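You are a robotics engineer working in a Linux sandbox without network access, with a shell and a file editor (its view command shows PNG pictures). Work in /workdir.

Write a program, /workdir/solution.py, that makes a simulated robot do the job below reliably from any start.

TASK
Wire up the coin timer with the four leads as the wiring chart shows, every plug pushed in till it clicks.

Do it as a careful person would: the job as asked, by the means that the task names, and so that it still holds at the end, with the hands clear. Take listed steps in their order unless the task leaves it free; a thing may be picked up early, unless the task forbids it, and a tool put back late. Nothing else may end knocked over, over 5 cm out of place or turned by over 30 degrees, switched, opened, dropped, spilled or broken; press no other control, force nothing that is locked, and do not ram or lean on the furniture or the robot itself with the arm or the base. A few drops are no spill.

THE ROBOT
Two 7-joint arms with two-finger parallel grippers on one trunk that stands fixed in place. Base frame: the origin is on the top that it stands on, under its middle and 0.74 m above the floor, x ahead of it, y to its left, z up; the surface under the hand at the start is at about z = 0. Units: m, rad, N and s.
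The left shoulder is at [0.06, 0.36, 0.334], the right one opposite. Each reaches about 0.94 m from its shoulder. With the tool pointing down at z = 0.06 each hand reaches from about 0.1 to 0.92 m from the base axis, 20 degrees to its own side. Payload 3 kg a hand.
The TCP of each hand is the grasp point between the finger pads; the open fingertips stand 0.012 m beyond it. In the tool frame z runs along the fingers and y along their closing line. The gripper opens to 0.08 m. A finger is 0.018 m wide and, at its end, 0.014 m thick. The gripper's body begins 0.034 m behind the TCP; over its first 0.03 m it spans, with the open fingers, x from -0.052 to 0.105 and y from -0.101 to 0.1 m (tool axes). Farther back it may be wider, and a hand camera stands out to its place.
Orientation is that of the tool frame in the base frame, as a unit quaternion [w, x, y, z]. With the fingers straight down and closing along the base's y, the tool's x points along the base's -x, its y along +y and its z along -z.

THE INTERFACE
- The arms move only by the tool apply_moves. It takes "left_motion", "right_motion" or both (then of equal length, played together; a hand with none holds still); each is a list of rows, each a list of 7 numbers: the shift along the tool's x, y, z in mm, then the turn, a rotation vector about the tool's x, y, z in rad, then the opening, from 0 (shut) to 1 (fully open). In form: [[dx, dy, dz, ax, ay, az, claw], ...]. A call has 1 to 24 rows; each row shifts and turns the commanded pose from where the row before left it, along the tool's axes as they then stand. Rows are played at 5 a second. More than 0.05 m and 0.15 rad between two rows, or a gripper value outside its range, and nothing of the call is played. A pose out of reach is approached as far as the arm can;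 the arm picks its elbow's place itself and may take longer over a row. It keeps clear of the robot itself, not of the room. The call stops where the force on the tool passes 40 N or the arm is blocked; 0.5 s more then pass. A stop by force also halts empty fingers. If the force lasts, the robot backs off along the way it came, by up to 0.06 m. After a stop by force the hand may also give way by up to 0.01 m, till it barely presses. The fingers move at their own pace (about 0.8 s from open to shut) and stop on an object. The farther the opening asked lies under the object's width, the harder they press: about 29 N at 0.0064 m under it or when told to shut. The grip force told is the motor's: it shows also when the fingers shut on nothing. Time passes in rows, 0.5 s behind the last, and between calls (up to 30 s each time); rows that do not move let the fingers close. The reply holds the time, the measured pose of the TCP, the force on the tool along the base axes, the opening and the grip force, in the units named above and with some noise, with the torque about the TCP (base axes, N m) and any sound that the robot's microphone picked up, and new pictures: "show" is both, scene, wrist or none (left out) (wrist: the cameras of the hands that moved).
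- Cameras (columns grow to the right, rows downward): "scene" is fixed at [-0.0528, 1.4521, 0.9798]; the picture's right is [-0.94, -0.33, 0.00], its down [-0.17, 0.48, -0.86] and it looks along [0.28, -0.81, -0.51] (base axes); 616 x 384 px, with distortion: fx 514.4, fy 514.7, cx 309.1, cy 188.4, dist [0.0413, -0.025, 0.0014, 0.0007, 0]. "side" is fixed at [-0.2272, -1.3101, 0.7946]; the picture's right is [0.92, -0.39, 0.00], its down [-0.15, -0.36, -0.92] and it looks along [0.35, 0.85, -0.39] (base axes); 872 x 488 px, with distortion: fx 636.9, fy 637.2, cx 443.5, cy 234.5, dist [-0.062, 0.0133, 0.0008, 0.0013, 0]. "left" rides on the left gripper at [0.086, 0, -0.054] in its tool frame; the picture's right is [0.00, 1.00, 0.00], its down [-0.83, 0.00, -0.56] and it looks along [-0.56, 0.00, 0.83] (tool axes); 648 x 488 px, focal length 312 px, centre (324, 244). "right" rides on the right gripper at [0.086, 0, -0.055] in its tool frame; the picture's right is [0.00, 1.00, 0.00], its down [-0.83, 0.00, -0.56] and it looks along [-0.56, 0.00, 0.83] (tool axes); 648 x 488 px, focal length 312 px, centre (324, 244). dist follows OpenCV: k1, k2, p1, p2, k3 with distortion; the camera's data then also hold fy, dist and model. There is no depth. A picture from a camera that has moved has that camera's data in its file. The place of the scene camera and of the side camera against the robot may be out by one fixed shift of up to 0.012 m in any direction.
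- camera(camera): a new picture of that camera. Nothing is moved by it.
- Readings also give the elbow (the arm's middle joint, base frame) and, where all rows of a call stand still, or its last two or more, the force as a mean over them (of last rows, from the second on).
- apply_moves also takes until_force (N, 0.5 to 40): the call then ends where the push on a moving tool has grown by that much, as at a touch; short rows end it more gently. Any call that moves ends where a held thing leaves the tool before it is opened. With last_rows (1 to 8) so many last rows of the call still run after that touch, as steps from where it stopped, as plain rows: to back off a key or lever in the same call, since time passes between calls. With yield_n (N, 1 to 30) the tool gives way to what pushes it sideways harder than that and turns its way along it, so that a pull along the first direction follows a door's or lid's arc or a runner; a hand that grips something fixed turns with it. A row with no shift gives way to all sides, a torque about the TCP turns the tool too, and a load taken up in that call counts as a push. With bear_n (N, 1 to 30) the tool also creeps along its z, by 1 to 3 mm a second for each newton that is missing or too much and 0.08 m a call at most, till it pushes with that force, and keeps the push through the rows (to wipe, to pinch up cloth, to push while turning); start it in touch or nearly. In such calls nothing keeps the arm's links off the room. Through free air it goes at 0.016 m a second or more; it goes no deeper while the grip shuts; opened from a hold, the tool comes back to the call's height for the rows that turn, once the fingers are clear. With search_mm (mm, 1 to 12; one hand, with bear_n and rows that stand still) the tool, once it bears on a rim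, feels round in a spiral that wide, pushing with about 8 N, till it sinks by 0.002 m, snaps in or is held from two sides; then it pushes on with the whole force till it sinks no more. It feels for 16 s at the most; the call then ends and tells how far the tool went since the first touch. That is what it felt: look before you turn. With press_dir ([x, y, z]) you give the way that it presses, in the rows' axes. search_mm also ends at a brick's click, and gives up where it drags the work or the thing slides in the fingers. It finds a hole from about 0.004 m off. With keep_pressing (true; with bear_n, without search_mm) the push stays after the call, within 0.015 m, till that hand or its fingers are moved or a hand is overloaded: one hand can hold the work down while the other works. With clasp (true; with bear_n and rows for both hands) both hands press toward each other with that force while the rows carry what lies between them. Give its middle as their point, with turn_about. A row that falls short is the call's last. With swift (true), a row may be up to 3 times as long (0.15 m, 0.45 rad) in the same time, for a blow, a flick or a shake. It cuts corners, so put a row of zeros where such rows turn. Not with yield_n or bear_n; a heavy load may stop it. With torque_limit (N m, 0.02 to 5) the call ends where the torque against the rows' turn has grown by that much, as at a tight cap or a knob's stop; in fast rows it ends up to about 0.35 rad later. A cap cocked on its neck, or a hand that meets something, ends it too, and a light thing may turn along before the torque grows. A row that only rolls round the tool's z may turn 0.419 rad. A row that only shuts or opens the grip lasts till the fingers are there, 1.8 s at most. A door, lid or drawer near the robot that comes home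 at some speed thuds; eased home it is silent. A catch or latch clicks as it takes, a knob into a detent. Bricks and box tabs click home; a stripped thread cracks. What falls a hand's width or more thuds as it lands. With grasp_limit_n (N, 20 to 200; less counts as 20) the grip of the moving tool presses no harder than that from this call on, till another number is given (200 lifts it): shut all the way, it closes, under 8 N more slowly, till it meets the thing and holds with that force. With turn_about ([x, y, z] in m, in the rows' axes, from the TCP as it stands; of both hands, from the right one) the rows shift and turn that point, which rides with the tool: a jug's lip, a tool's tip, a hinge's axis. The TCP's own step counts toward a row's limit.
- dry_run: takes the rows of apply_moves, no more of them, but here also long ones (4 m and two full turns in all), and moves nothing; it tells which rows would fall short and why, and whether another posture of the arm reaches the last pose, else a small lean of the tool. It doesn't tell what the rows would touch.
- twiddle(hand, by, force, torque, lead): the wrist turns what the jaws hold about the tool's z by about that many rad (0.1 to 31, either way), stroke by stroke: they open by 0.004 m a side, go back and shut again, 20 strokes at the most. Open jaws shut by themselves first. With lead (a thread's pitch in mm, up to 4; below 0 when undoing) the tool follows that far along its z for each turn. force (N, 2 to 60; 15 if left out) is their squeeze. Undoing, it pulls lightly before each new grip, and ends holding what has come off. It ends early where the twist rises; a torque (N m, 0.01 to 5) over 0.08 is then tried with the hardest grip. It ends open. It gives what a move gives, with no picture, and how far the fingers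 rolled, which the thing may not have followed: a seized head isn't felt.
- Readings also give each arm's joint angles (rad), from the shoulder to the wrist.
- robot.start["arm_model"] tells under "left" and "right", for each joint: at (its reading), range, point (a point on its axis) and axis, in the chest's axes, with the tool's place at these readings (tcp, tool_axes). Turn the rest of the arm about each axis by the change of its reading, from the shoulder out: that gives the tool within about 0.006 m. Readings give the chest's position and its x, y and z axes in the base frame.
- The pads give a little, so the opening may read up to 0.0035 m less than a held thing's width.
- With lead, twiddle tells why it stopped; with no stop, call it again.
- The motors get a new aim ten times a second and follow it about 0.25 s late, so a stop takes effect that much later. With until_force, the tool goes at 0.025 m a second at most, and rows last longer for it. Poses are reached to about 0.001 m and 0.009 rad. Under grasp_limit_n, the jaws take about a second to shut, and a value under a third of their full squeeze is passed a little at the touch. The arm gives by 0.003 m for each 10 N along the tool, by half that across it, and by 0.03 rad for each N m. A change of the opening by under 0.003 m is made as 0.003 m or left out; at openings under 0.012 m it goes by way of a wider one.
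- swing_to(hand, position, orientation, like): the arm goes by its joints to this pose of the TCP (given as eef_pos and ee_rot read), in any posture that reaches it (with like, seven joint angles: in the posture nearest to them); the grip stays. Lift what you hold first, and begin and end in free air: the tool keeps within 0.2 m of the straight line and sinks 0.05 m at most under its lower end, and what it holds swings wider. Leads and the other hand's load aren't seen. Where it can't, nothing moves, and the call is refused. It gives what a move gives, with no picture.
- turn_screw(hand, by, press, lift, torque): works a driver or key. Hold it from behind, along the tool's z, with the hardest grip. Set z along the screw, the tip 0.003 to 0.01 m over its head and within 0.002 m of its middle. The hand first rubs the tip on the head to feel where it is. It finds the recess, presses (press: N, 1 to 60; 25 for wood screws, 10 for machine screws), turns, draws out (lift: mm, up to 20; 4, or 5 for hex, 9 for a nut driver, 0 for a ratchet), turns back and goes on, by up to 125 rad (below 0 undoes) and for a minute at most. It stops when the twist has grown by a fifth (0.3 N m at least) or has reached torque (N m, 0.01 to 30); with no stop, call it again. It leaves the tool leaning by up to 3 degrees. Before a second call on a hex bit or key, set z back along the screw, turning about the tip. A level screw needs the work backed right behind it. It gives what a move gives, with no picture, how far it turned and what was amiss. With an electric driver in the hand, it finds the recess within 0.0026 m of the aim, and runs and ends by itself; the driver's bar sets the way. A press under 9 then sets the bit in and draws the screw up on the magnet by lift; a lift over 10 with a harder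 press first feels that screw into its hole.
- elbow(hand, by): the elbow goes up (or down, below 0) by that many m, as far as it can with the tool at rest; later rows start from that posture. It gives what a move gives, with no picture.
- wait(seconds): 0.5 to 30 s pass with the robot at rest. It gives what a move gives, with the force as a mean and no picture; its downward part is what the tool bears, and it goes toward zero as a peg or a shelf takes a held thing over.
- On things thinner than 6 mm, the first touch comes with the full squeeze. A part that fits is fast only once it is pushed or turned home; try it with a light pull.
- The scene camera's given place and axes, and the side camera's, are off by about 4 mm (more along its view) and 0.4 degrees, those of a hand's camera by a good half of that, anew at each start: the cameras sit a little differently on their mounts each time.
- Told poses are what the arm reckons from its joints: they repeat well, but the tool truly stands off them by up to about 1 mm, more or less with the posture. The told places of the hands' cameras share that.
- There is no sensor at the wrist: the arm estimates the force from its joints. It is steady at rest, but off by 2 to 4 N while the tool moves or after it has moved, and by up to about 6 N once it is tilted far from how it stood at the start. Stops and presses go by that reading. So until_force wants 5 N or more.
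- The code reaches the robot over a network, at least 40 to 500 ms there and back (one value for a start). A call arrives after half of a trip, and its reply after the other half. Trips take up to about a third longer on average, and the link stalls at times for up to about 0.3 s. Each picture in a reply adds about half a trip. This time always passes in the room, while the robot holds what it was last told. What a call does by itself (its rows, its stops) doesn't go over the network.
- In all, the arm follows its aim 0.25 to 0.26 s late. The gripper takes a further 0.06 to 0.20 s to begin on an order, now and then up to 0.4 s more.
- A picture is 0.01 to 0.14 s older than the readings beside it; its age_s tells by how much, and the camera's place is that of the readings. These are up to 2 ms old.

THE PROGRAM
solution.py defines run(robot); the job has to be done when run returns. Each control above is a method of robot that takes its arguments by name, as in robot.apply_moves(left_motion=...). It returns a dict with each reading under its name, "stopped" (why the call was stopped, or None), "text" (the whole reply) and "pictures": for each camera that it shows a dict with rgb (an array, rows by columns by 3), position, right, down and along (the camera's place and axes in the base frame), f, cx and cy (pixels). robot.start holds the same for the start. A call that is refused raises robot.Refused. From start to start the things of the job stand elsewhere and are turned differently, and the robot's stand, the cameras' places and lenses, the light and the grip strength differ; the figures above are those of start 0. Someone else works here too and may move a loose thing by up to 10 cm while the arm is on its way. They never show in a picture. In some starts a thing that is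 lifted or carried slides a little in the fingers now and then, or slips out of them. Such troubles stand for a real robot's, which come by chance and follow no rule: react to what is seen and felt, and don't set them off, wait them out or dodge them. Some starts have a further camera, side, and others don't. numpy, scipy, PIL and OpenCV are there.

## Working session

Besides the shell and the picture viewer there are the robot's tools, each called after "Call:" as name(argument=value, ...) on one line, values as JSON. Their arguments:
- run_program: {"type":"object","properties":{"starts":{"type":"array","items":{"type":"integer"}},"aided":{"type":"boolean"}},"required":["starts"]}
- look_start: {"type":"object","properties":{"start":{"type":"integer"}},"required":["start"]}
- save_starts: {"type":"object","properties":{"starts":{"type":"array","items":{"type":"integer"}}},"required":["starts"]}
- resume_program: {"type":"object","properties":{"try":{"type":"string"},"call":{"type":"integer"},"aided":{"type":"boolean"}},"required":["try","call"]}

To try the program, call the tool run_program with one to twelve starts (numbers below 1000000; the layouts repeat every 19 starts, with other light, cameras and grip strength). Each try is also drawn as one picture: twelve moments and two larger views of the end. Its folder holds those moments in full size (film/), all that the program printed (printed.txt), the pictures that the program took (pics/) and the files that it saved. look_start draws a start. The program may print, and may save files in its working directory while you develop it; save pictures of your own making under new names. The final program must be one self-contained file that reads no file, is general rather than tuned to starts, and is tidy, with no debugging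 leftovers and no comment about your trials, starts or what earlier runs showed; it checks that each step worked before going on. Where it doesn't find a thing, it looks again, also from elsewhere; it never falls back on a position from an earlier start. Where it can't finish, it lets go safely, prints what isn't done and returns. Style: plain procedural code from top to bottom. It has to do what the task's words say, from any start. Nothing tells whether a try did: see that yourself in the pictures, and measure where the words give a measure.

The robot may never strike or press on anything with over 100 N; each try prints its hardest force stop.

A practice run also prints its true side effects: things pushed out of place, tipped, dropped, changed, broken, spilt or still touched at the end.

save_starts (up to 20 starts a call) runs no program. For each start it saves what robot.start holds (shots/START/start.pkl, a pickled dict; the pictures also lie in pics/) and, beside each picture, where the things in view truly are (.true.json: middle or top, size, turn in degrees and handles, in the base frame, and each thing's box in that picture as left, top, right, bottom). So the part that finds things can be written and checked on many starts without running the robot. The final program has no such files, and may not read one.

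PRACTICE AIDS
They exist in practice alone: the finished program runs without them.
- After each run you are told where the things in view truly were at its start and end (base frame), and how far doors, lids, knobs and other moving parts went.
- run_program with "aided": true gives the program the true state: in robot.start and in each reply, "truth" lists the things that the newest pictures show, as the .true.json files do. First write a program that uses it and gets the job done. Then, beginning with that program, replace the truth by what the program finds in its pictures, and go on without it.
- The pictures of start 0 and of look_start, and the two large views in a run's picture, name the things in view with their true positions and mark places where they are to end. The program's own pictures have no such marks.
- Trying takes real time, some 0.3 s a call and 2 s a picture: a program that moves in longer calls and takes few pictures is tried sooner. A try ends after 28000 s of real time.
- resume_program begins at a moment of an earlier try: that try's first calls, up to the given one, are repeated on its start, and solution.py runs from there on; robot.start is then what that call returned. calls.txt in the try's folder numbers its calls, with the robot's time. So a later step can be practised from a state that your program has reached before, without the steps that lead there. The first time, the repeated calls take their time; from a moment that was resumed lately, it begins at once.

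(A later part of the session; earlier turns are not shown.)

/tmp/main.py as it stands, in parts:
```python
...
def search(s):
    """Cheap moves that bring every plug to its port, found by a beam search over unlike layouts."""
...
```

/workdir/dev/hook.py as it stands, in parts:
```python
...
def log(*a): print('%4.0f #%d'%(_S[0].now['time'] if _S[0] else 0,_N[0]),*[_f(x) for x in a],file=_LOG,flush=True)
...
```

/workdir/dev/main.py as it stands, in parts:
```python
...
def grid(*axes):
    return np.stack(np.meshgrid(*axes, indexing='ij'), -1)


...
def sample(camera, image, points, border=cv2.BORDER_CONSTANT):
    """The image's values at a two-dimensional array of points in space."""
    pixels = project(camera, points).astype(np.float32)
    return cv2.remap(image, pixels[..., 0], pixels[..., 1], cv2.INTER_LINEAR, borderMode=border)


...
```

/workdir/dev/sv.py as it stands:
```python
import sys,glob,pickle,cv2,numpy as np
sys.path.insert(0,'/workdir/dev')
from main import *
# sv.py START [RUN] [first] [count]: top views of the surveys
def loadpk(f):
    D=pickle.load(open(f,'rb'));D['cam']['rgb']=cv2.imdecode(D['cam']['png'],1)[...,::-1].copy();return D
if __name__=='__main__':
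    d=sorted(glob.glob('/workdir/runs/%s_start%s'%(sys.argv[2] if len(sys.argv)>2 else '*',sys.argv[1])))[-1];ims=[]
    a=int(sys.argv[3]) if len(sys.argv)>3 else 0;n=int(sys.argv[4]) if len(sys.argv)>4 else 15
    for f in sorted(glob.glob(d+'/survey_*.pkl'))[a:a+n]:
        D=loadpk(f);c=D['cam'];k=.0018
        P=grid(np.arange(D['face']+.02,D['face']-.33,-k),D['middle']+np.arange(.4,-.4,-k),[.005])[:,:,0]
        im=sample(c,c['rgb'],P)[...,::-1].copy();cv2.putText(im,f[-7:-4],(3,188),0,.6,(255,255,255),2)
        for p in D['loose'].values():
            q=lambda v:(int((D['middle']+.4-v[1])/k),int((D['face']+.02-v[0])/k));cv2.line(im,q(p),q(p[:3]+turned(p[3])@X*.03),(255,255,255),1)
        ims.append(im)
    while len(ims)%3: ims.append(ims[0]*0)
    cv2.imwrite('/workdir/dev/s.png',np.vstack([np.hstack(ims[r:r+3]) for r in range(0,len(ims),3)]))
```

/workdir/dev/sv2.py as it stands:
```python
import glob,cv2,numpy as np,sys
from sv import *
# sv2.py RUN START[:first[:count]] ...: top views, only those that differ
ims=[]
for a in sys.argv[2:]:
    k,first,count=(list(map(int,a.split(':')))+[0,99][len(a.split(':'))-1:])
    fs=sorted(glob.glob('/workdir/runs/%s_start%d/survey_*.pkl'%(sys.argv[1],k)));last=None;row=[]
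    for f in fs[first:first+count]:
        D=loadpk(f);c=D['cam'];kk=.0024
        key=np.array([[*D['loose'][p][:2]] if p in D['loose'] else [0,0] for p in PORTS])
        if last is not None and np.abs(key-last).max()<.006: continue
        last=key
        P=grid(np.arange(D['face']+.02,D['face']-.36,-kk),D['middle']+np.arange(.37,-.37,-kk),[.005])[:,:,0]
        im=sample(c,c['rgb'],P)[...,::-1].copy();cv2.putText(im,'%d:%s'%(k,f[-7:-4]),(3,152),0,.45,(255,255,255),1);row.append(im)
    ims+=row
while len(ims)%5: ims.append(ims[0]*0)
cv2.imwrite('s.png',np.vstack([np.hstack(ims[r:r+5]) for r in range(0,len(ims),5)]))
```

```bash
cd /workdir/dev && for k in 4 5 7 8; do python lb.py $k 022 | sed 's/ w 1[45][.0-9]* err \[[^]]*\] -\?[0-9]*//g; s/; !F[0-9]//g; s/; !srch//g; s/ODD [^;]*;//'; done
```

```text
/workdir/runs/022_start4
rig 439.5 90.0 [-4.3 1.1 2.8] [-1.7 0.9 -0.1]; rolls; 
@14 h0 rL[110 143 10] rR[101 14 8] yL[38 -193 -32] yR[102 -294 -32] gL[61 207 -18] gR[98 92 -16] bL[89 -28 0] bR[89 -149 -1] rygb; P16.3 gR(50,213)~(100,338); No; P17.2 gL(150,312)~(100,188); !dry rt: row 15, 16, 17, 18, 19 (row 15: the arm would meet the other ; !dry rt: row 15, 16, 17, 18, 19 (row 15: the arm would meet the other ; !dry rt: row 19, 20, 21, 22, 23 (row 19: the arm would meet the other ; !dry rt: row 19, 20, 21, 22, 23 (row 19: the arm would meet the other ; !dry rt: row 19, 20, 21, 22, 23 (row 19: the arm would meet the other ; !dry rt: row 19, 20, 21, 22, 23 (row 19: the arm would meet the other ; swing failed right [0.8,0.8,0.6,1.4,-0.6,1.1,1.8] [-2.4,-0.8,-2.6,1.4,-0.6,1.1,1.8]; !dry rt: row 19, 20, 21, 22, 23 (row 19: the arm would meet the other ; !dry rt: row 19, 20, 21, 22, 23 (row 19: the arm would meet the other ; !dry rt: row 19, 20, 21, 22, 23 (row 19: the arm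 would meet the other ; !dry rt: row 19, 20, 21, 22, 23 (row 19: the arm would meet the other ; !dry rt: row 19, 20, 21, 22, 23 (row 19: the arm would meet the other ; !dry rt: row 19, 20, 21, 22, 23 (row 19: the arm would meet the other ; !dry rt: row 15, 16, 17, 18, 19 (row 15: the arm would meet the other ; !dry rt: row 15, 16, 17, 18, 19 (row 15: the arm would meet the other ; !dry rt: row 19, 20, 21, 22, 23 (row 19: the arm would meet the other ; !dry rt: row 19, 20, 21, 22, 23 (row 19: the arm would meet the other ; !dry rt: row 19, 20, 21, 22, 23 (row 19: the arm would meet the other ; swing failed right [1.1,0.7,0.0,1.5,-0.2,0.9,1.4] [-2.3,-0.8,-2.7,1.5,-0.5,1.0,1.6]; !dry rt: row 19, 20, 21, 22, 23 (row 19: the arm would meet the other ; !dry rt: row 19, 20, 21, 22, 23 (row 19: the arm would meet the other ; !dry rt: row 19, 20, 21, 22, 23 (row 19: the arm would meet the other ; !dry rt: row 19, 20, 21, 22, 23 (row 19: the arm would meet the other ; !dry rt: row 19, 20, 21, 22, 23 (row 19: the arm would meet the other ; !dry rt: row 19, 20, 21, 22, 23 (row 19: the arm would meet the other ; !dry rt: row 19, 20, 21, 22, 23 (row 19: the arm would meet the other ; !dry rt: row 19, 20, 21, 22, 23 (row 19: the arm would meet the other ; !dry rt: row 19, 20, 21, 22, 23 (row 19: the arm would meet the other ; !dry rt: row 19, 20, 21, 22, 23 (row 19: the arm would meet the other ; swing failed right [0.4,1.3,1.3,1.4,-1.3,1.4,1.8] [-2.5,-0.9,-2.4,1.4,-0.7,1.1,1.7]; !dry rt: row 19, 20, 21, 22, 23 (row 19: the arm would meet the other ; No; P18.5 bL(100,-100)~(100,-225); bL r l10 sh ; 
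@99 h0 bL[99 -100 -11] bR[121 -211 -20] rygb; P14.7 gR(50,213)~(100,338); No; P16.5 bR; bR l l30 ; OK; 
@123 h1 bL[94 -104 20] rygb; P15.5 bL; bL l l30 ; OK; 
@146 h2 rygb; P13.7 gL(200,-100)~(200,-275); No; P14.0 gR(50,213)~(100,338); No; P14.9 yL(50,-200)~(100,-325); yL l sk12 l30 sh ; 
@165 h2 yL[49 -200 -5] yR[116 -310 -23] rgby; P12.0 gR(100,-138)~(100,-12); gR r l10 sh ; 
@190 h2 rL[121 211 32] gL[124 -34 15] gR[100 -140 12] rbyg; P10.3 rR(100,25)~(100,150); rR r l10 sh ; 
@209 h2 rL[121 130 18] bygr; P10.2 gL(125,-50); gL r l10 sh ; 
@224 h2 gL[126 -50 0] byrg; P10.3 gL(125,-50); gL r l10 sh ; 
@240 h2 byrg; P10.5 gL(125,-50); gL r l10 sh ; 
@256 h2 byrg; P10.7 gL(125,-50); gL r l10 sh ; 
@272 h2 byrg; P10.9 gL(125,-50); gL r l10 sh ; 
@288 h2 byrg; P11.0 rL; rL r l30 ; OK; move short [3.8 -2.0 -0.5] 0.00955; 
@310 h3 rR[89 37 -41] bygr; P6.9 rR; rR r l30 ; OK; 
@331 h4 bygr; P5.8 yL(100,138)~(100,12); yL r l10 sh ; 
@351 h4 yL[102 140 -16] yR[125 35 -16] bgry;  P4.1 yR; yR r l30 ; OK; 
@369 h5 yL[96 136 14] bgry; P3.1 yL; yL r l30 ; OK; 
@392 h6 bgry; P3.5 gR; gR r l30 ; OK; 
@418 h7 gL[119 -45 17] bryg; P7.1 gL; gL r l30 ; OK; 
@441 h8 bryg; !refused swing_to it found no way there; nothing moved; swing failed right [2.7,0.9,-1.9,2.8,0.7,0.7,0.4] [2.5,1.5,-1.7,2.8,1.6,1.2,-0.3]; 
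@526 h8 bryg; END real 2.51e+03 cpu 69.2 
/workdir/runs/022_start5
rig 437.0 139.5 [1.7 -2.0 -4.1] [4.6 -2.5 -3.2]; rolls rL20; 
@14 h0 rL[46 178 -25] rR[96 68 -26] yL[130 -103 39] yR[52 -195 38] gL[103 341 8] gR[89 221 10] bL[26 84 -31] bR[92 -16 -32] rygb; P19.6 yL(200,13)~(200,-112); yL r l10 sh ; 
@31 h0 yL[200 14 -13] yR[226 -92 -18] rgby; P20.9 bR(100,-150)~(100,-25); bR r l10 sh ; ! apply   heard: thud (-0.1 1.3 -0.3); 
@49 h0 rR[66 98 -12] bL[132 -38 14] bR[98 -152 12] rgyb; P19.4 bL; bL r sk-12 l30 ; OK; 
@68 h1 rgyb;  P18.4 bR; bR l l30 ; OK; 
@94 h2 rgyb; P16.9 gL(100,-38)~(100,-162); No; P17.2 rL(75,150)~(100,25); rL r l30 sh ; 
@118 h2 rL[72 149 -10] rR[111 45 -16] gybr; P11.3 rR(100,62); rR r l10 sh ; 
@134 h2 rR[98 62 0] gybr; P11.5 rR(100,62); rR r l10 sh ; 
@148 h2 gybr; P11.7 rR(100,62); rR r l10 sh ; 
@162 h2 gybr; P11.9 rR(100,62); rR r l10 sh ; 
@176 h2 gybr; P12.1 rR(100,62); rR r l10 sh ; 
@190 h2 gybr; P12.3 rR(100,62); rR r l10 sh ; 
@204 h2 gybr; P12.5 rR(100,62); rR r l10 sh ; 
@218 h2 gybr; P9.8 gR(75,-125)~(100,0); gR r l10 sh ; 
@236 h2 gL[137 -16 18] gR[73 -126 8] ybrg; P15.1 rR; rR r l30 ; OK; 
@255 h3 ybgr; P7.3 rL; rL r l30 ; OK; 
@280 h4 ybgr; P14.6 gL(100,-38)~(100,-162); gL r l10 sh ; 
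@299 h4 gL[99 -36 -10] gR[123 -144 -16] ybrg; P15.0 gL(75,-13)~(100,-188); gL r l10 sh ; 
@317 h4 gL[74 -12 -4] gR[124 -165 -25] ybrg; P21.1 gR(75,-150)~(100,25); gR r l10 sh ; 
@335 h4 yR[233 -105 -18] gL[150 -2 22] gR[73 -151 6] ybrg;  P10.6 gL(175,75)~(175,-50); gL r l10 sh ; 
@354 h4 gL[177 77 -16] gR[204 -25 -12] ybrg;  P15.2 gR(75,-125)~(100,0); gR r l10 sh ; 
@372 h4 gL[122 -23 8] gR[73 -128 12] ybrg;  P12.2 yL(75,150)~(100,25); yL r l10 sh ; 
@391 h4 yL[72 151 -19] yR[126 45 -12] gL[72 -28 -32] gR[92 -119 -14] brgy;  P8.9 yR(150,50); yR r l10 sh ; 
@406 h4 yR[150 50 0] brgy;  P9.0 yL(50,125); yL r l10 sh ; 
@420 h4 yL[51 127 -19] brgy;  P9.2 yL(50,125); yL r l10 sh ; 
@434 h4 brgy; P9.4 yL(50,125); yL r l10 sh ; 
@448 h4 brgy; P9.5 gL(100,-38)~(100,-162); hangs; gL r l10 sh None w 26.3 line 18; False; END real 2.73e+03 cpu 61.7 
/workdir/runs/022_start7
rig 438.5 89.5 [-0.5 -0.4 0.9] [-0.2 -1.2 -1.0]; rolls; 
@14 h0 rL[141 114 5] rR[131 -8 4] yL[140 -73 0] yR[136 -194 0] gL[54 314 -13] gR[82 197 -12] bL[99 61 27] bR[43 -46 27] bryg; P17.4 yR(225,-250)~(225,-125); yR l l10 sh ; 
@38 h0 yL[247 -150 14] yR[222 -254 9] brgy; P15.2 rL(100,150); rL r l10 sh ; 
@58 h0 rL[101 149 1] bgyr; P16.7 rR; rR r l30 ; OK; 
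@76 h1 bL[121 50 -168] bgyr;  P15.3 rL; rL r l30 ; OK; 
@95 h2 bL[99 61 27] bgyr; P14.9 bR(100,-162)~(100,12); No; P15.4 bR(50,-225)~(100,-100); bR l l30 sh ; 
@119 h2 bL[112 -120 16] bR[47 -229 12] gyrb; P10.5 bL; bL l sk12 l30 ; OK; 
@140 h3 bR[46 -224 -2] gyrb; P9.5 bR; bR l l30 ; OK; 
@161 h4 gyrb; P8.5 gR(75,-125)~(100,0); gR r l10 sh ; 
@187 h4 gL[132 -27 17] gR[74 -129 16] yrbg; P13.6 gL; gL r l30 ; OK; 
@206 h5 yrbg;  P12.0 gL(100,-38)~(100,-162); ! apply   heard: pop (-1 0.3 1.3); laydown; PULLOUT gL True; 
@220 h4 gL[49 0 -5] gR[70 -125 -3] yrbg; P8.9 gL(150,-50); gL r l10 sh ; 
@236 h4 gL[149 -49 -14] yrbg; P9.4 gL(100,-38)~(100,-162); gL r l10 sh ; 
@256 h4 gL[100 -36 -10] gR[116 -149 -14] yrbg; P14.3 gR; gR r l30 ; OK; 
@277 h5 gL[88 -34 6] yrbg; P6.1 gL; gL r l30 ; OK; 
@299 h6 yrbg; P5.1 yR(50,-25)~(100,150); yR l l10 sh ; 
@326 h6 yL[119 131 25] yR[45 -26 6] rbgy;  P4.3 yR(125,50)~(100,175); yR r l10 sh ; 
@348 h6 yL[140 146 18] yR[125 48 16] rbgy;  P5.5 yR(125,50)~(100,175); yR r l10 sh ; 
@367 h6 yL[120 150 13] rbgy; P4.9 yR(150,62)~(100,188); yR r l10 sh ; 
@385 h6 yL[125 163 10] yR[148 60 6] rbgy;  P4.9 yR(125,50)~(100,175); yR r l10 sh ; 
@403 h6 yL[150 163 24] yR[124 48 20] rbgy;  P5.6 yR(125,50)~(100,175); yR r l10 sh ; 
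@421 h6 yL[128 158 18] rbgy; P5.3 yR(125,50)~(100,175); yR r l10 sh ; 
@439 h6 yL[150 157 20] rbgy; P5.8 yR(125,50)~(100,175); yR r l10 sh ; 
@457 h6 yL[153 170 28] rbgy;  P6.6 yR(150,38)~(100,163); yR r l10 sh ; 
@475 h6 yL[153 150 22] yR[148 36 18] rbgy;  P5.9 yR(125,50)~(100,175); yR r l10 sh ; 
@493 h6 yR[124 48 16] rbgy;  P6.1 yR(125,50)~(100,175); yR r l10 sh ; 
@511 h6 yL[127 162 20] rbgy; P6.3 yR(125,50)~(100,175); yR r l10 sh ; END real 3.57e+03 cpu 54.5 
/workdir/runs/022_start8
rig 439.0 190.0 [-1.3 -0.9 3.5] [3.3 1.5 -0.3]; rolls rL30; 
@14 h0 rL[46 34 0] rR[51 -88 -4] yL[148 -79 0] yR[140 -200 1] gL[56 311 6] gR[48 191 6] bL[54 -51 4] bR[44 -172 4] rygb; P23.0 bR(250,-50)~(250,125); No; P23.0 bL(250,-50)~(250,-225); bL r l10 sh None w 25.8 line 26; False; 
@23 h0 rygb; P23.0 bR(250,-50)~(250,75); No; P24.5 bL(250,-50)~(250,-225); bL r l10 sh None w 25.8 line 26; False; 
@33 h0 rygb; P23.0 bR(250,-50)~(250,125); No; P25.3 bR(150,-238)~(100,-112); bR r l10 sh ; 
@51 h0 rR[48 -68 6] yL[80 -101 -33] yR[137 -198 -24] bL[145 -124 18] bR[149 -243 14] rygb; P23.9 bL(200,-200)~(200,-325); bL l l10 sh ; 
@76 h0 bL[198 -198 -8] bR[222 -307 -3] rygb; P24.0 bL(75,-225); bL l l10 sh ; 
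@92 h0 bL[75 -224 -9] bR[200 -332 -26] rygb; P23.4 bL(75,-225); bL l l10 sh ; 
@108 h0 rygb; P23.8 bL(75,-225); bL l l10 sh ; 
@124 h0 rygb; P24.2 bL(75,-225); bL l l10 sh ; 
@140 h0 rygb; P24.6 bL(75,-225); bL l l10 sh ; 
@156 h0 rygb; P25.0 bL(75,-225); bL l l10 sh ; 
@172 h0 rygb; P25.4 bL(75,-225); bL l l10 sh ; 
@188 h0 rygb; P25.8 bL(75,-225); bL l l10 sh ; 
@204 h0 rygb; P26.2 bL(75,-225); bL l l10 sh ; 
@220 h0 rygb; P26.6 bL(75,-225); bL l l10 sh ; 
@236 h0 rygb; P27.0 bL(75,-225); bL l l10 sh ; 
@252 h0 rygb; P27.4 bL(75,-225); bL l l10 sh ; 
@268 h0 rygb; P27.8 bL(75,-225); bL l l10 sh ; 
@284 h0 rygb; P28.8 rL(75,150)~(100,25); rL r l10 sh ; 
@310 h0 rL[71 151 -11] rR[118 42 -14] ygbr; P22.4 rR; rR r sk12 l30 ; OK; 
@328 h1 ygbr; P22.4 rL; No; P23.9 rL(75,150); No; P25.4 rL; No; P26.1 rL(100,213); No; P27.4 rR(100,-25)~(100,150); ! apply   heard: pop (2.3 -0.3 0.3); laydown; PULLOUT rR True; 
@340 h0 rR[73 75 6] ygbr; P22.4 rL; rL r l30 sh ; OK; 
@357 h1 rR[71 75 -22] ygbr; P21.4 rR; rR r l30 ; OK; 
@375 h2 ygbr; P21.1 gR(75,-175)~(100,0); gR r l10 sh ; 
@392 h2 gL[123 -23 22] gR[74 -179 6] ybrg;  P17.4 gL; gL r l30 ; OK; 
@411 h3 gR[72 -171 -20] ybrg; P14.8 gR; gR r l30 ; OK; 
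@434 h4 ybrg; P14.0 yL(50,137)~(100,-38); yL r l10 sh ; END real 2.42e+03 cpu 74.4 
```

```bash
cd /workdir/dev && for k in 9 10 12 17; do python lb.py $k 022 | sed 's/ w 1[45][.0-9]* err \[[^]]*\] -\?[0-9]*//g; s/; !F[0-9]//g; s/; !srch//g; s/ODD [^;]*;//' | cut -c1-260; done
```

```text
/workdir/runs/022_start9
rig 439.0 90.5 [-0.5 -2.3 -0.4] [0.4 -0.4 2.4]; rolls; 
@14 h0 rL[47 192 0] rR[48 72 0] yL[59 -221 10] yR[35 -338 10] gL[54 226 1] gR[58 106 -1] bL[102 2 -22] bR[148 -110 -23] rygb; P14.5 bR(225,-213)~(225,-38); bR l l10 sh ; 
@37 h0 bL[255 -61 24] bR[226 -214 6] rygb; P14.6 bR(125,-200); bR l l10 sh ; 
@53 h0 bL[252 -58 38] bR[124 -202 8] rygb; P14.8 bR(125,-200); bR l l10 sh ; 
@69 h0 rygb; P15.1 bR(125,-200); bR l l10 sh ; 
@85 h0 rygb; P15.2 gL(100,38)~(100,-88); gL r l10 sh None w 25.7 line 26; False; 
@102 h0 rygb; P15.6 bR(125,-200); bR l l10 sh ; 
@120 h0 rygb; P20.3 bR(125,-200); bR l l10 sh ; 
@136 h0 rygb; P16.7 bR(125,-200); bR l l10 sh ; 
@152 h0 rygb; P16.3 gR(75,-112)~(100,12); swing failed left [1.7,-0.5,-1.0,2.2,-0.0,1.6,0.8] [-1.5,1.2,1.7,2.9,-1.4,1.2,1.4]; !refused swing_to it found no way there; nothing moved; swing failed left [1.7,-0.8,-1.2,2.6,-0.7,1.4,1.1] [1.7,-1.2,-1.4,2.9,-1.4,1.2
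@169 h0 rygb; P16.0 gL(100,38)~(100,-88); gL r l10 sh None w 25.5 line 23; False; 
@177 h0 rygb; P17.3 gR(75,-112)~(100,12); !refused swing_to it found no way there; nothing moved; swing failed left [-1.0,0.4,1.8,2.5,-1.0,1.2,0.8] [-1.5,1.1,1.7,2.9,-1.4,1.2,1.4]; gR r l10 sh None w 25.7 line 26; False; 
@201 h0 rygb; P19.5 bR(100,-162)~(100,12); bR l l10 sh ; 
@225 h0 bL[120 -7 25] bR[100 -163 7] rygb; P19.7 yL(50,-200); yL l l10 sh ; 
@241 h0 yL[51 -200 0] grby; P14.1 bL; bL l l30 ; OK; 
@264 h1 gryb; P16.9 bR; bR l l30 sh ; OK; 
@287 h2 gryb; P16.5 rL(100,150)~(100,25); rL r l10 sh None w 25.7 line 26; False; 
@304 h2 gryb; P13.8 rR(225,50)~(225,225); No; P13.4 rR(150,75)~(100,250); rR r l30 sh None w 25.7 line 26; False; 
@314 h2 gryb; P15.3 rL(100,150)~(100,25); rL r l10 sh None w 25.5 line 26; False; 
@324 h2 gryb; P15.3 rR(100,-12)~(100,163); rR r l10 sh None w 25.7 line 26; False; 
@333 h2 gryb; P16.9 rL(100,150)~(100,25); rL r l10 sh None w 25.5 line 26; False; 
@342 h2 gryb; P17.0 rR(100,-12)~(100,163); rR r sk-12 l10 sh None w 29.7 line 26; False; 
@351 h2 gryb; P18.4 rL(100,150)~(100,25); rL r l10 sh None w 25.7 line 26; False; 
@360 h2 gryb; P18.6 rR(100,-12)~(100,163); rR r l10 sh None w 25.5 line 26; False; 
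@369 h2 gryb; P19.9 rL(100,150)~(100,25); rL r l10 sh None w 25.5 line 26; False; 
@378 h2 gryb; P20.2 rR(100,38)~(100,163); rR r sk-12 l10 sh None w 29.7 line 26; False; 
@387 h2 gryb; P21.6 rL(100,150)~(100,25); rL r l30 sh None w 25.5 line 26; False; END real 1.7e+03 cpu 86.1 
/workdir/runs/022_start10
rig 439.0 39.0 [1.7 -0.6 -0.3] [3.2 1.8 -2.9]; rolls; 
@14 h0 rL[114 143 30] rR[56 38 29] yL[68 -225 -24] yR[115 -335 -24] gL[51 337 -32] gR[117 238 -31] bL[109 -56 33] bR[41 -156 32] rgby; P19.9 yL(250,-225); yL l l10 sh ; ! apply   left hand out of reach, approached as far as the arm can: ro; move short [-0.1 0.
@33 h0 yL[253 -260 -10] yR[128 -326 -28] rgby;  P31.0 yL(100,62)~(100,-112); No; P31.1 yR(75,-88)~(100,88); No; P31.6 yL(50,213)~(100,88); No; P31.6 rL; rL r l30 ; OK; 
@58 h1 rR[53 48 -30] gbyr; P25.0 rR; rR r l30 ; OK; 
@76 h2 gbyr; P26.4 yL(100,138)~(100,12); No; P27.0 yL(50,188)~(100,12); No; P27.6 yL(150,62)~(100,-112); No; P28.5 yL(50,125)~(100,0); No; P29.1 yL(100,200)~(100,25); No; P29.2 bL(100,-50)~(100,-175); bL l l10 sh ; 
@101 h2 yL[144 -174 -81] yR[143 -283 -83] bL[100 -52 -5] bR[128 -218 -30] gyrb; P17.3 bL(100,300)~(100,175); bL r l10 sh ; 
@126 h2 bL[100 301 -16] bR[122 196 -10] gyrb;  P17.3 bL(100,300); bL r l10 sh ; 
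@141 h2 gyrb; P17.2 bL(100,300); bL r l10 sh ; 
@156 h2 gyrb; P17.6 bL(100,300); bL r l10 sh ; 
@171 h2 gyrb; P18.1 bL(100,-38)~(100,-213); bL r l10 sh ; move short [-3.3 1.2 2.3] 0.0101; laydown; 
@190 h2 yL[124 -29 -163] yR[237 -96 -126] bL[103 299 26] bR[159 -42 -75] gyrb;  P19.2 bL(100,12)~(100,-162); bL r l10 sh ; 
@208 h2 yL[138 -13 -164] yR[242 -9 -165] bL[101 13 -8] bR[119 -149 -26] gyrb;  P16.9 bR(175,-238)~(175,-112); bR l l10 sh ; 
@232 h2 bL[199 -142 2] bR[177 -244 11] gyrb; P15.4 bL; bL l l30 ; OK; 
@254 h3 bR[154 -244 -40] gyrb; P13.4 bR; bR l l30 ; OK; 
@273 h4 gyrb; P15.6 yR(100,38)~(100,163); yR l l10 sh ; 
@292 h4 yL[162 157 -54] yR[102 45 -58] grby;  P18.1 yL(50,125)~(100,0); No; P18.1 yR(75,25)~(100,150); yR r l10 sh ; 
@317 h4 yL[170 111 92] yR[73 20 0] grby; P12.5 yR(100,38)~(100,163); yR r l10 sh ; 
@336 h4 yR[99 35 8] grby; P12.7 yR(100,38)~(100,163); yR r l10 sh ; 
@355 h4 yL[150 173 -32] grby;  P12.9 yR(100,38)~(100,163); yR r l10 sh ; 
@374 h4 yL[185 168 -26] yR[96 31 21] grby; P13.1 yR(100,38)~(100,163); yR r l10 sh ; laydown; 
@402 h4 yL[170 169 -52] yR[65 21 36] grby;  P13.3 yR(100,38)~(100,163); yR r sk-12 l10 sh None w 29.6 line 30; False; 
@417 h4 grby; P14.8 yR(100,38)~(100,163); yR r l30 sh None w 25.6 line 16; False; 
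@427 h4 grby; P16.3 yR(100,38)~(100,163); yR r sk-24 l30 sh ; 
@450 h4 yL[158 172 -32] yR[276 -61 -148] grby;  P18.4 yR(100,38)~(100,163); swing failed left [-0.0,-0.1,-1.1,1.9,0.0,1.4,-0.8] [-0.6,1.0,1.6,2.7,-1.2,1.0,-0.6]; yR l l10 sh  w 13.2 err [-3.5 2.8 -3.3] -140; 
@474 h4 yL[170 146 -16] yR[102 55 -60] grby;  P19.4 yL(50,125)~(100,0); yL r l10 sh ; 
@497 h4 yL[59 101 20] yR[130 -4 -76] gbyr;  P14.4 yR(100,38)~(100,163); yR r l10 sh ; 
@515 h4 yL[194 154 -60] yR[104 30 6] gbry;  P11.6 yL; No; P14.0 yL(100,138); No; P14.1 yR(100,38)~(100,163); yR r l10 sh  w 12.8 err [-3.3 -0.2 2.0] -2; END real 3.64e+03 cpu 64 
/workdir/runs/022_start12
rig 439.5 140.5 [-2.1 2.6 1.4] [-1.0 -2.0 4.6]; rolls rL20; 
@14 h0 rL[72 42 -12] rR[96 -76 -16] yL[174 -195 8] yR[154 -313 8] gL[120 328 38] gR[48 233 39] bL[58 -26 -12] bR[82 -143 -12] rygb; P20.1 bR(175,-88)~(175,88); bR r l10 sh ; 
@31 h0 bL[196 76 24] bR[173 -88 4] rygb; P20.9 gR(50,200); gR r sk-12 l30 sh ; 
@46 h0 gR[49 200 16] rybg; P20.6 yL(100,-200)~(100,-325); yL l l10 sh ; 
@69 h0 yL[99 -198 -10] yR[124 -303 -19] rbgy; P16.3 bR(100,-238)~(100,-112); bR l l10 sh ; 
@88 h0 bL[124 -131 13] bR[99 -240 15] rgyb; P17.3 bL; bL l l30 ; OK; 
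@108 h1 rR[158 -63 -20] bR[93 -234 -13] rgyb;  P13.8 bR; bR l l30 sh None w 26.2 line 23; False; 
@118 h1 rgyb; P15.3 bR; bR l l30 sh None w 26.2 line 23; False; 
@128 h1 rR[96 -76 -16] rgyb; P19.3 bR; bR l sk-12 l30 sh None w 29.2 line 23; False; 
@138 h1 rR[157 -63 -20] rgyb;  P20.8 bR; bR l l30 sh None w 26.2 line 23; False; 
@148 h1 rR[97 -76 -16] rgyb; P22.3 bR; bR l sk12 l30 sh None w 29.2 line 23; False; 
@158 h1 rgyb; P22.3 bL(100,-25)~(100,-150); ! apply   heard: pop (-1.1 0.2 -1); laydown; PULLOUT bL True; 
@172 h0 bL[73 -125 -9] rgyb; P17.2 bR; bR l l30 sh ; OK; 
@193 h1 rgyb; P13.7 bL; bL l l30 ; OK; 
@212 h2 rgyb; P12.8 rL(75,150)~(100,25); rL r l10 sh ; 
@234 h2 rL[73 154 -13] rR[106 30 -20] gybr; P11.1 rR; rR r l30 ; OK; 
@255 h3 gybr; P14.6 gR(100,-138)~(100,-13); gR r l10 sh ; 
@273 h3 gL[129 -34 17] gR[102 -140 13] ybrg;  P7.8 rL; rL r l30 ; OK; 
@292 h4 ybgr; P8.9 gL(175,75)~(175,-50); gL r l10 sh ; 
@311 h4 gL[175 78 -12] gR[202 -28 -14] ybrg; P8.7 gR(100,-138)~(100,-13); gR r l10 sh ; 
@329 h4 gL[117 -39 7] gR[97 -139 12] ybrg;  P11.8 yL(75,138)~(100,13); yL r l10 sh ; 
@348 h4 yL[71 142 -13] yR[99 26 -20] brgy;  P6.0 yR(150,62); yR r l10 sh ; 
@365 h4 yR[149 63 -1] brgy; P6.2 yL(100,150); yL r l10 sh ; 
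@379 h4 yL[98 154 -16] brgy;  P6.3 yL(100,138); yL r l10 sh ; 
@393 h4 yL[99 140 -19] brgy;  P6.5 yL(100,138); yL r l10 sh ; 
@407 h4 brgy; P6.7 yL(100,138); yL r l10 sh ; 
@421 h4 brgy; P6.9 yL(100,138); yL r l10 sh ; END real 2.64e+03 cpu 68 
/workdir/runs/022_start17
rig 389.0 39.5 [-0.3 2.4 2.2] [1.8 0.1 -1.7]; rolls; 
@14 h0 rL[52 142 10] rR[69 21 14] yL[86 -238 -38] yR[158 -335 -37] gL[160 210 17] gR[128 94 12] bL[77 -47 -36] bR[144 -147 -37] rygb; P17.1 yL(250,-200); yL l l10 sh ; ! apply   left hand out of reach, approached as far as the arm can: ro; move short [-0.2 -0.
@35 h0 yL[245 -196 -4] yR[161 -335 -18] rgby; P19.3 bL(75,-62)~(100,-188); bL l l10 sh ; 
@54 h0 rL[115 127 86] rR[69 56 0] gR[109 9 -13] bL[73 -62 -10] bR[135 -158 -18] rgyb;  P16.1 gL(75,312)~(100,188); !dry rt: row 7, 8, 9, 10, 11, 12, 13, 14, 15, 16 (row 7: the arm would; !dry rt: row 7, 8, 9, 10, 11, 12, 13, 14, 15 (row 7: the arm would mee; !
@112 h0 rgyb; P17.7 bR; bR l l30 sh None w 26.2 line 16; False; 
@121 h0 rgyb; P17.6 gL(75,312)~(100,188); !dry rt: row 7, 8, 9, 10, 11, 12, 13, 14, 15, 16 (row 7: the arm would; !dry rt: row 7, 8, 9, 10, 11, 12, 13, 14, 15 (row 7: the arm would mee; !dry rt: row 7, 8, 9, 10, 11, 12, 13, 14, 15 (row 7: the arm would mee; !d
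@193 h0 rgyb;  P18.5 rL; rL r sk-12 l30 ; OK; 
@220 h1 rR[59 189 -24] gL[158 219 -3] gR[94 180 -2] gybr;  P17.8 rL(50,150)~(100,25); ! apply   heard: pop (0.2 -1 -0.5); laydown; PULLOUT rL True; 
@234 h0 rL[50 276 34] rR[70 204 -12] gR[109 182 19] gybr;  P17.1 rL(75,150)~(100,25); rL r sk-24 l10 sh ; 
@252 h0 rL[94 137 23] rR[152 19 -56] gL[134 248 30] gR[105 222 60] gybr;  P17.7 rR(75,62); rR r l10 sh ; 
@267 h0 rL[105 118 56] rR[72 61 -2] gybr;  P14.6 gR(75,213)~(100,338); No; P15.2 gR(250,112); gR r l10 sh ; ! apply   right hand out of reach, approached as far as the arm can: r; move short [-0.6 0.4 -134.1] 0; 
@282 h0 gL[139 246 10] gR[228 90 -16] ybrg; P19.8 rL; rL r l30 ; OK; 
@305 h1 rR[84 149 -59] ybgr;  P18.7 rR; No; P20.4 rR(75,138); rR r sk24 l10 sh ; 
@320 h1 rR[58 162 -33] ybgr;  P18.7 rR; rR r sk12 l30 ; OK; 
@338 h2 ybgr; P20.6 bL(75,-62)~(100,-188); bL l l10 sh ; 
@363 h2 bR[121 -166 -21] ygrb; P18.4 bR; bR l l30 ; OK; 
@382 h3 bL[68 -72 30] ygrb; P17.4 bL; bL l l30 ; OK; 
@403 h4 ygrb; P16.4 gR(50,-112)~(100,12); gR r l10 sh ; 
@429 h4 gL[124 -10 16] gR[46 -116 13] yrbg; P16.2 gL(75,25); gL r l10 sh ; 
@445 h4 gL[75 24 3] yrbg; P14.9 gL; gL r l30 ; OK; 
@464 h5 MISSING:gR yrbg;  P13.7 gL(75,0)~(100,-175); ! apply   heard: pop (0 0.8 0); laydown; PULLOUT gL True; 
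@478 h4 gL[74 25 3] gR[47 -114 4] yrbg; P10.9 gL(75,-38)~(100,-162); gL r l10 sh ; ! apply  row 8 (right hand): the held thing left the tool heard: thud ; laydown; 
@492 h4 gL[59 31 6] yrbg; P8.4 gR; !refused swing_to it found no way there; nothing moved; swing failed right [-0.0,0.1,1.3,2.1,1.0,0.7,0.6] [1.7,0.2,-0.7,2.4,2.7,-0.4,-1.8]; gR r l30 sh None w 25.8 line 16; False; 
@502 h4 yrbg; P11.2 gL(75,-38)~(100,-162); gL r l10 sh ; 
@521 h4 gL[73 -38 -12] gR[122 -149 -15] yrbg; P11.9 gL(75,-38)~(100,-162); gL l l10 sh ; 
@546 h4 yrbg; P11.5 gL(75,-38)~(100,-162); gL l l10 sh ; 
@565 h4 yrbg; P17.7 gL(75,-38)~(100,-162); gL l l10 sh ; END real 4.38e+03 cpu 81.6 
```

```bash
cd /workdir/dev && cat > ls1.py <<'E'
import glob,re,numpy as np,sys
rows=[];mates=[]
for d in sorted(glob.glob('/workdir/runs/%s_start*'%sys.argv[1])):
    L=open(d+'/log.txt').read().split('\n');prev=None;pend=None
    for l in L:
        if 'SURVEY' in l:
            P={k:np.array(list(map(float,v.split()))) for k,v in re.findall(r'(\w\w)\[([^]]*)\]',l)}
            if pend and pend[0]=='L':
                _,k,sp,la=pend;m=k[0]+('L' if k[1]=='R' else 'R');sg=1 if k[1]=='L' else -1
                if k in P and m in P: rows.append((round(sg*(sp[1]-la[1])/25)*25,la[0],sp[0],P[m][0],sg*(sp[1]-P[m][1]),-sg*P[m][2],sg*P[k][2]))
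            if pend and pend[0]=='C':
                k=pend[1];m=k[0]+('L' if k[1]=='R' else 'R');sg=1 if m[1]=='L' else -1
                if m in P and m in prev and k in prev: 
                    py=dict(rL=265,yL=162,rR=73,gL=24,yR=-24,bL=-73,gR=-162,bR=-265)[k]
                    mates.append((prev[m][0],sg*(prev[m][1]-py),prev[k][0],sg*(prev[m][1]-prev[k][1]),sg*prev[m][2],P[m][0]-prev[m][0],sg*(P[m][1]-prev[m][1]),sg*P[m][2]))
            prev=P;pend=None;bad=False
        if 'laydown' in l: bad=True
        m=re.search(r'LIFT (\w\w) \[([^]]*)\] \[([^]]*)\] True',l)
        if m and not bad: pend=('L',m[1],np.array(list(map(float,m[2].split()))),np.array(list(map(float,m[3].split()))))
        m=re.search(r'pick (\w\w)',l)
        if m: last=m[1]
        if 'push True' in l: pend=('C',last)
R=np.array(rows);np.set_printoptions(precision=0,suppress=True,linewidth=150)
for g in (125,175):
  for lo,hi in ((40,60),(70,80),(90,110),(120,160),(170,260)):
    r=R[(R[:,0]==g)&(R[:,2]>=lo)&(R[:,2]<=hi)]
    if len(r): print(g,lo,len(r),'back,gap,mate hdg,own hdg',np.median(r[:,3:]-[0,0,0,0]-np.c_[r[:,1]-100,np.zeros((len(r),3))],0),'iqr',np.subtract(*np.percentile(r[:,3:],[75,25],axis=0)))
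print('mate back, gap to port, first back, gap before, hdg before | dback, dout, hdg')
M=np.array(mates);print(M[np.argsort(M[:,1])])
E
python ls1.py 022; python sv2.py 022 2:8:4 17:0:8 1:7:6
```

```text
125 40 7 back,gap,mate hdg,own hdg [124. 105.  21. -10.] iqr [13.  9.  6.  5.]
125 70 18 back,gap,mate hdg,own hdg [123. 105.  18. -12.] iqr [16.  8.  8.  3.]
125 90 26 back,gap,mate hdg,own hdg [124. 108.  14. -11.] iqr [24. 11. 10.  8.]
125 120 17 back,gap,mate hdg,own hdg [141. 108.  20. -12.] iqr [22.  7.  6.  8.]
125 170 11 back,gap,mate hdg,own hdg [125. 102.  12. -12.] iqr [28.  4.  3.  3.]
175 40 1 back,gap,mate hdg,own hdg [119. 156.  25.  -6.] iqr [0. 0. 0. 0.]
175 70 10 back,gap,mate hdg,own hdg [125. 153.  24.  -5.] iqr [18.  9.  4.  4.]
175 90 8 back,gap,mate hdg,own hdg [118. 155.  23.  -5.] iqr [2. 4. 8. 3.]
175 170 5 back,gap,mate hdg,own hdg [121. 151.  28.  -7.] iqr [8. 1. 4. 1.]
mate back, gap to port, first back, gap before, hdg before | dback, dout, hdg
[[  98.   76.   71.  145.    3.    0.    1.    1.]
 [  98.   76.   96.  173.    2.   -2.    3.   -7.]
 [ 101.   76.  131.  156.    1.   -2.    3.    0.]
 [  71.   78.  100.   89.  -16.   -4.    3.  -22.]
 [  98.   78.  113.  157.    2.   -2.    3.   -1.]
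 [  71.   78.  118.  109.  -11.   -6.    5.  -23.]
 [  98.   79.  132.  114.  -12.   -9.    7.  -20.]
 [  95.   80.  111.  110.   -4.   -7.    5.  -11.]
 [  73.   81.  106.  124.  -13.   -3.    4.  -24.]
 [ 148.   86.  168.  138.   -0.  -20.   20.   18.]
 [ 148.   86.  172.  137.   -0.  -21.   21.   15.]
 [  98.   90.  117.  160.   -6.   -9.    7.   -6.]
 [ 101.   90.  120.  156.   -6.   -7.    7.   -9.]
 [  97.  104.  119.  157.   -8.   -3.    5.   -8.]
 [ 126.  112.  101.   92.   -1.   -7.    5.   17.]
 [ 100.  126.  116.  113.  -10.  -12.    2.    6.]
 [  73.  140.   95.  109.   -9.   -3.    0.    3.]
 [  45.  152.  112.  116.  -12.   -1.   -2.   -6.]
 [  74.  153.  132.  102.  -16.   -3.   -3.   -4.]
 [  47.  156.  112.  109.  -12.   -1.   -5.    2.]
 [ 102.  164.  125.  105.  -16.   -6.   -4.   14.]
 [  99.  165.  121.  111.  -11.   -5.   -4.   20.]
 [  96.  165.  122.  111.  -18.   -5.   -6.   16.]
 [  99.  167.  124.  109.  -15.   -6.   -6.   13.]
 [ 177.  171.  199.  102.  -11.  -23.   -0.   40.]
 [ 100.  188.  123.  153.   -4.   -4.   -6.   25.]
 [  73.  190.   61.   80.   -6.   -2.   -0.   22.]
 [  74.  203.  123.  156.   -6.   -2.   -8.   20.]
 [  73.  203.  121.  104.  -11.   -5.  -10.   30.]
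 [  72.  204.  105.   58.    2.   12.  -88.   59.]
 [  68.  209.  115.   70.   -0.   -9. -133.   24.]
 [  55.  228.  113.  105.  -28.   -2.  -11.   30.]
 [  97.  241.  119.  107.  -11.  -11.  -14.   40.]
 [  98.  241.  121.  106.  -12.   -9.  -13.   41.]
 [ 174.  241.  198.  105.  -13.  -17.  -17.   59.]
 [  63.  247.   41.  120.   10.   -2.   -8.   35.]
 [  63.  247.   35.  118.    9.   -2.   -4.   35.]]
```

View /workdir/dev/s.png

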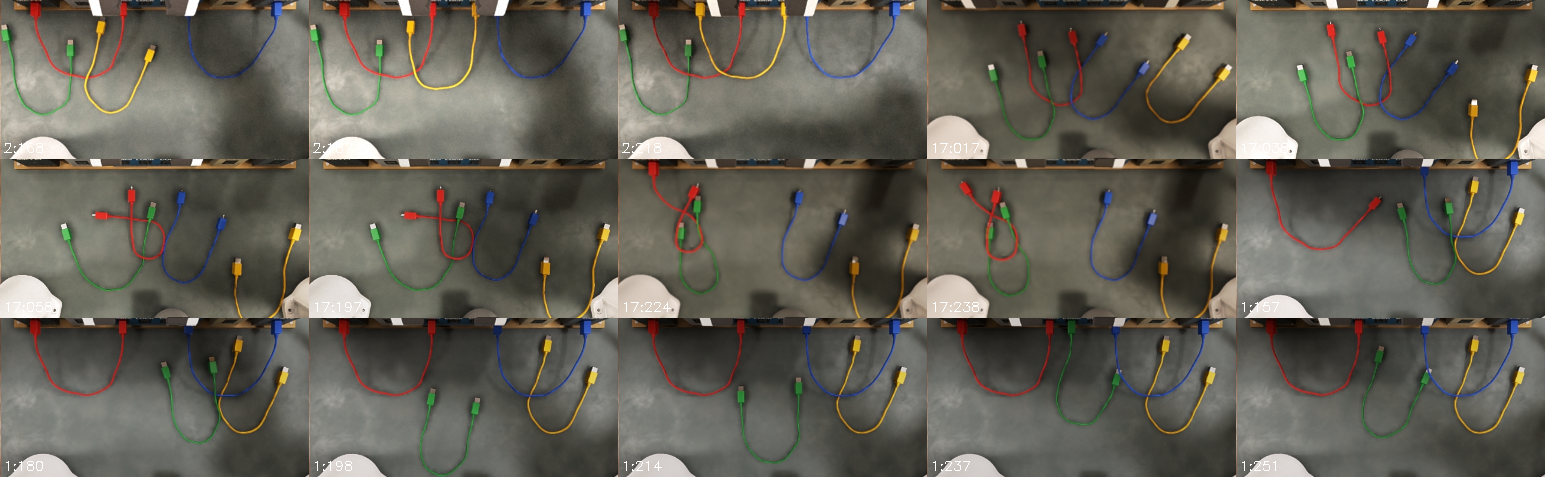

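```bash
cd /workdir/dev && cat sv.py | head -20; for k in 0 1 2 3 4 5 7 8 9 10 12 17; do grep -m2 SURVEY ../runs/022_start$k/log.txt | sed 's/.*stack//' | tr '\n' ';'; echo " <- $k"; done
cat > sv3.py <<'E'
import glob,cv2,numpy as np,sys
from sv import *
# sv3.py RUN START:index:y0 ... zoomed top views (0.3 m wide)
ims=[]
for a in sys.argv[2:]:
    k,n,y0=map(int,a.split(':'))
    f=sorted(glob.glob('/workdir/runs/%s_start%d/survey_*.pkl'%(sys.argv[1],k)))[n];D=loadpk(f);c=D['cam'];kk=.0008
    P=grid(np.arange(D['face']+.01,D['face']-.29,-kk),D['middle']+y0/1000+np.arange(.15,-.15,-kk),[.005])[:,:,0]
    im=sample(c,c['rgb'],P)[...,::-1].copy();cv2.putText(im,'%d:%s'%(k,f[-7:-4]),(3,368),0,.5,(255,255,255),1);ims.append(im)
while len(ims)%4: ims.append(ims[0]*0)
cv2.imwrite('s.png',np.vstack([np.hstack(ims[r:r+4]) for r in range(0,len(ims),4)]))
E
python sv3.py 022 17:0:60 17:1:60 4:0:130 9:0:130 5:0:130 8:0:-80 1:0:130 3:0:130
```

```text
import sys,glob,pickle,cv2,numpy as np
sys.path.insert(0,'/workdir/dev')
from main import *
# sv.py START [RUN] [first] [count]: top views of the surveys
def loadpk(f):
    D=pickle.load(open(f,'rb'));D['cam']['rgb']=cv2.imdecode(D['cam']['png'],1)[...,::-1].copy();return D
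if __name__=='__main__':
    d=sorted(glob.glob('/workdir/runs/%s_start%s'%(sys.argv[2] if len(sys.argv)>2 else '*',sys.argv[1])))[-1];ims=[]
    a=int(sys.argv[3]) if len(sys.argv)>3 else 0;n=int(sys.argv[4]) if len(sys.argv)>4 else 15
    for f in sorted(glob.glob(d+'/survey_*.pkl'))[a:a+n]:
        D=loadpk(f);c=D['cam'];k=.0018
        P=grid(np.arange(D['face']+.02,D['face']-.33,-k),D['middle']+np.arange(.4,-.4,-k),[.005])[:,:,0]
        im=sample(c,c['rgb'],P)[...,::-1].copy();cv2.putText(im,f[-7:-4],(3,188),0,.6,(255,255,255),2)
        for p in D['loose'].values():
            q=lambda v:(int((D['middle']+.4-v[1])/k),int((D['face']+.02-v[0])/k));cv2.line(im,q(p),q(p[:3]+turned(p[3])@X*.03),(255,255,255),1)
        ims.append(im)
    while len(ims)%3: ims.append(ims[0]*0)
    cv2.imwrite('/workdir/dev/s.png',np.vstack([np.hstack(ims[r:r+3]) for r in range(0,len(ims),3)]))
 rygb b>r:2; rgby b>r:2; <- 0
 rygb g>r:9; rgby g>r:7; <- 1
 rygb r>b:2; ybrg r>b:5; <- 2
 grby r>g:3 y>b:8 g>r:2 b>y:2; grby r>g:3 g>r:2; <- 3
 rygb; rygb b>y:10; <- 4
 rygb r>g:1 r>b:2 g>r:12; rgby r>b:2 g>r:13; <- 5
 bryg r>b:4 y>b:8; brgy r>b:4; <- 7
 rygb y>b:4 b>y:2; rygb y>b:4 b>y:1; <- 8
 rygb r>g:4; rygb r>g:4 g>r:2; <- 9
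 rgby y>b:11 b>y:5; rgby y>b:6 b>y:5; <- 10
 rygb b>r:3; rygb; <- 12
 rygb g>r:6 b>r:3; rgby r>b:5 g>r:7 b>r:5; <- 17
```

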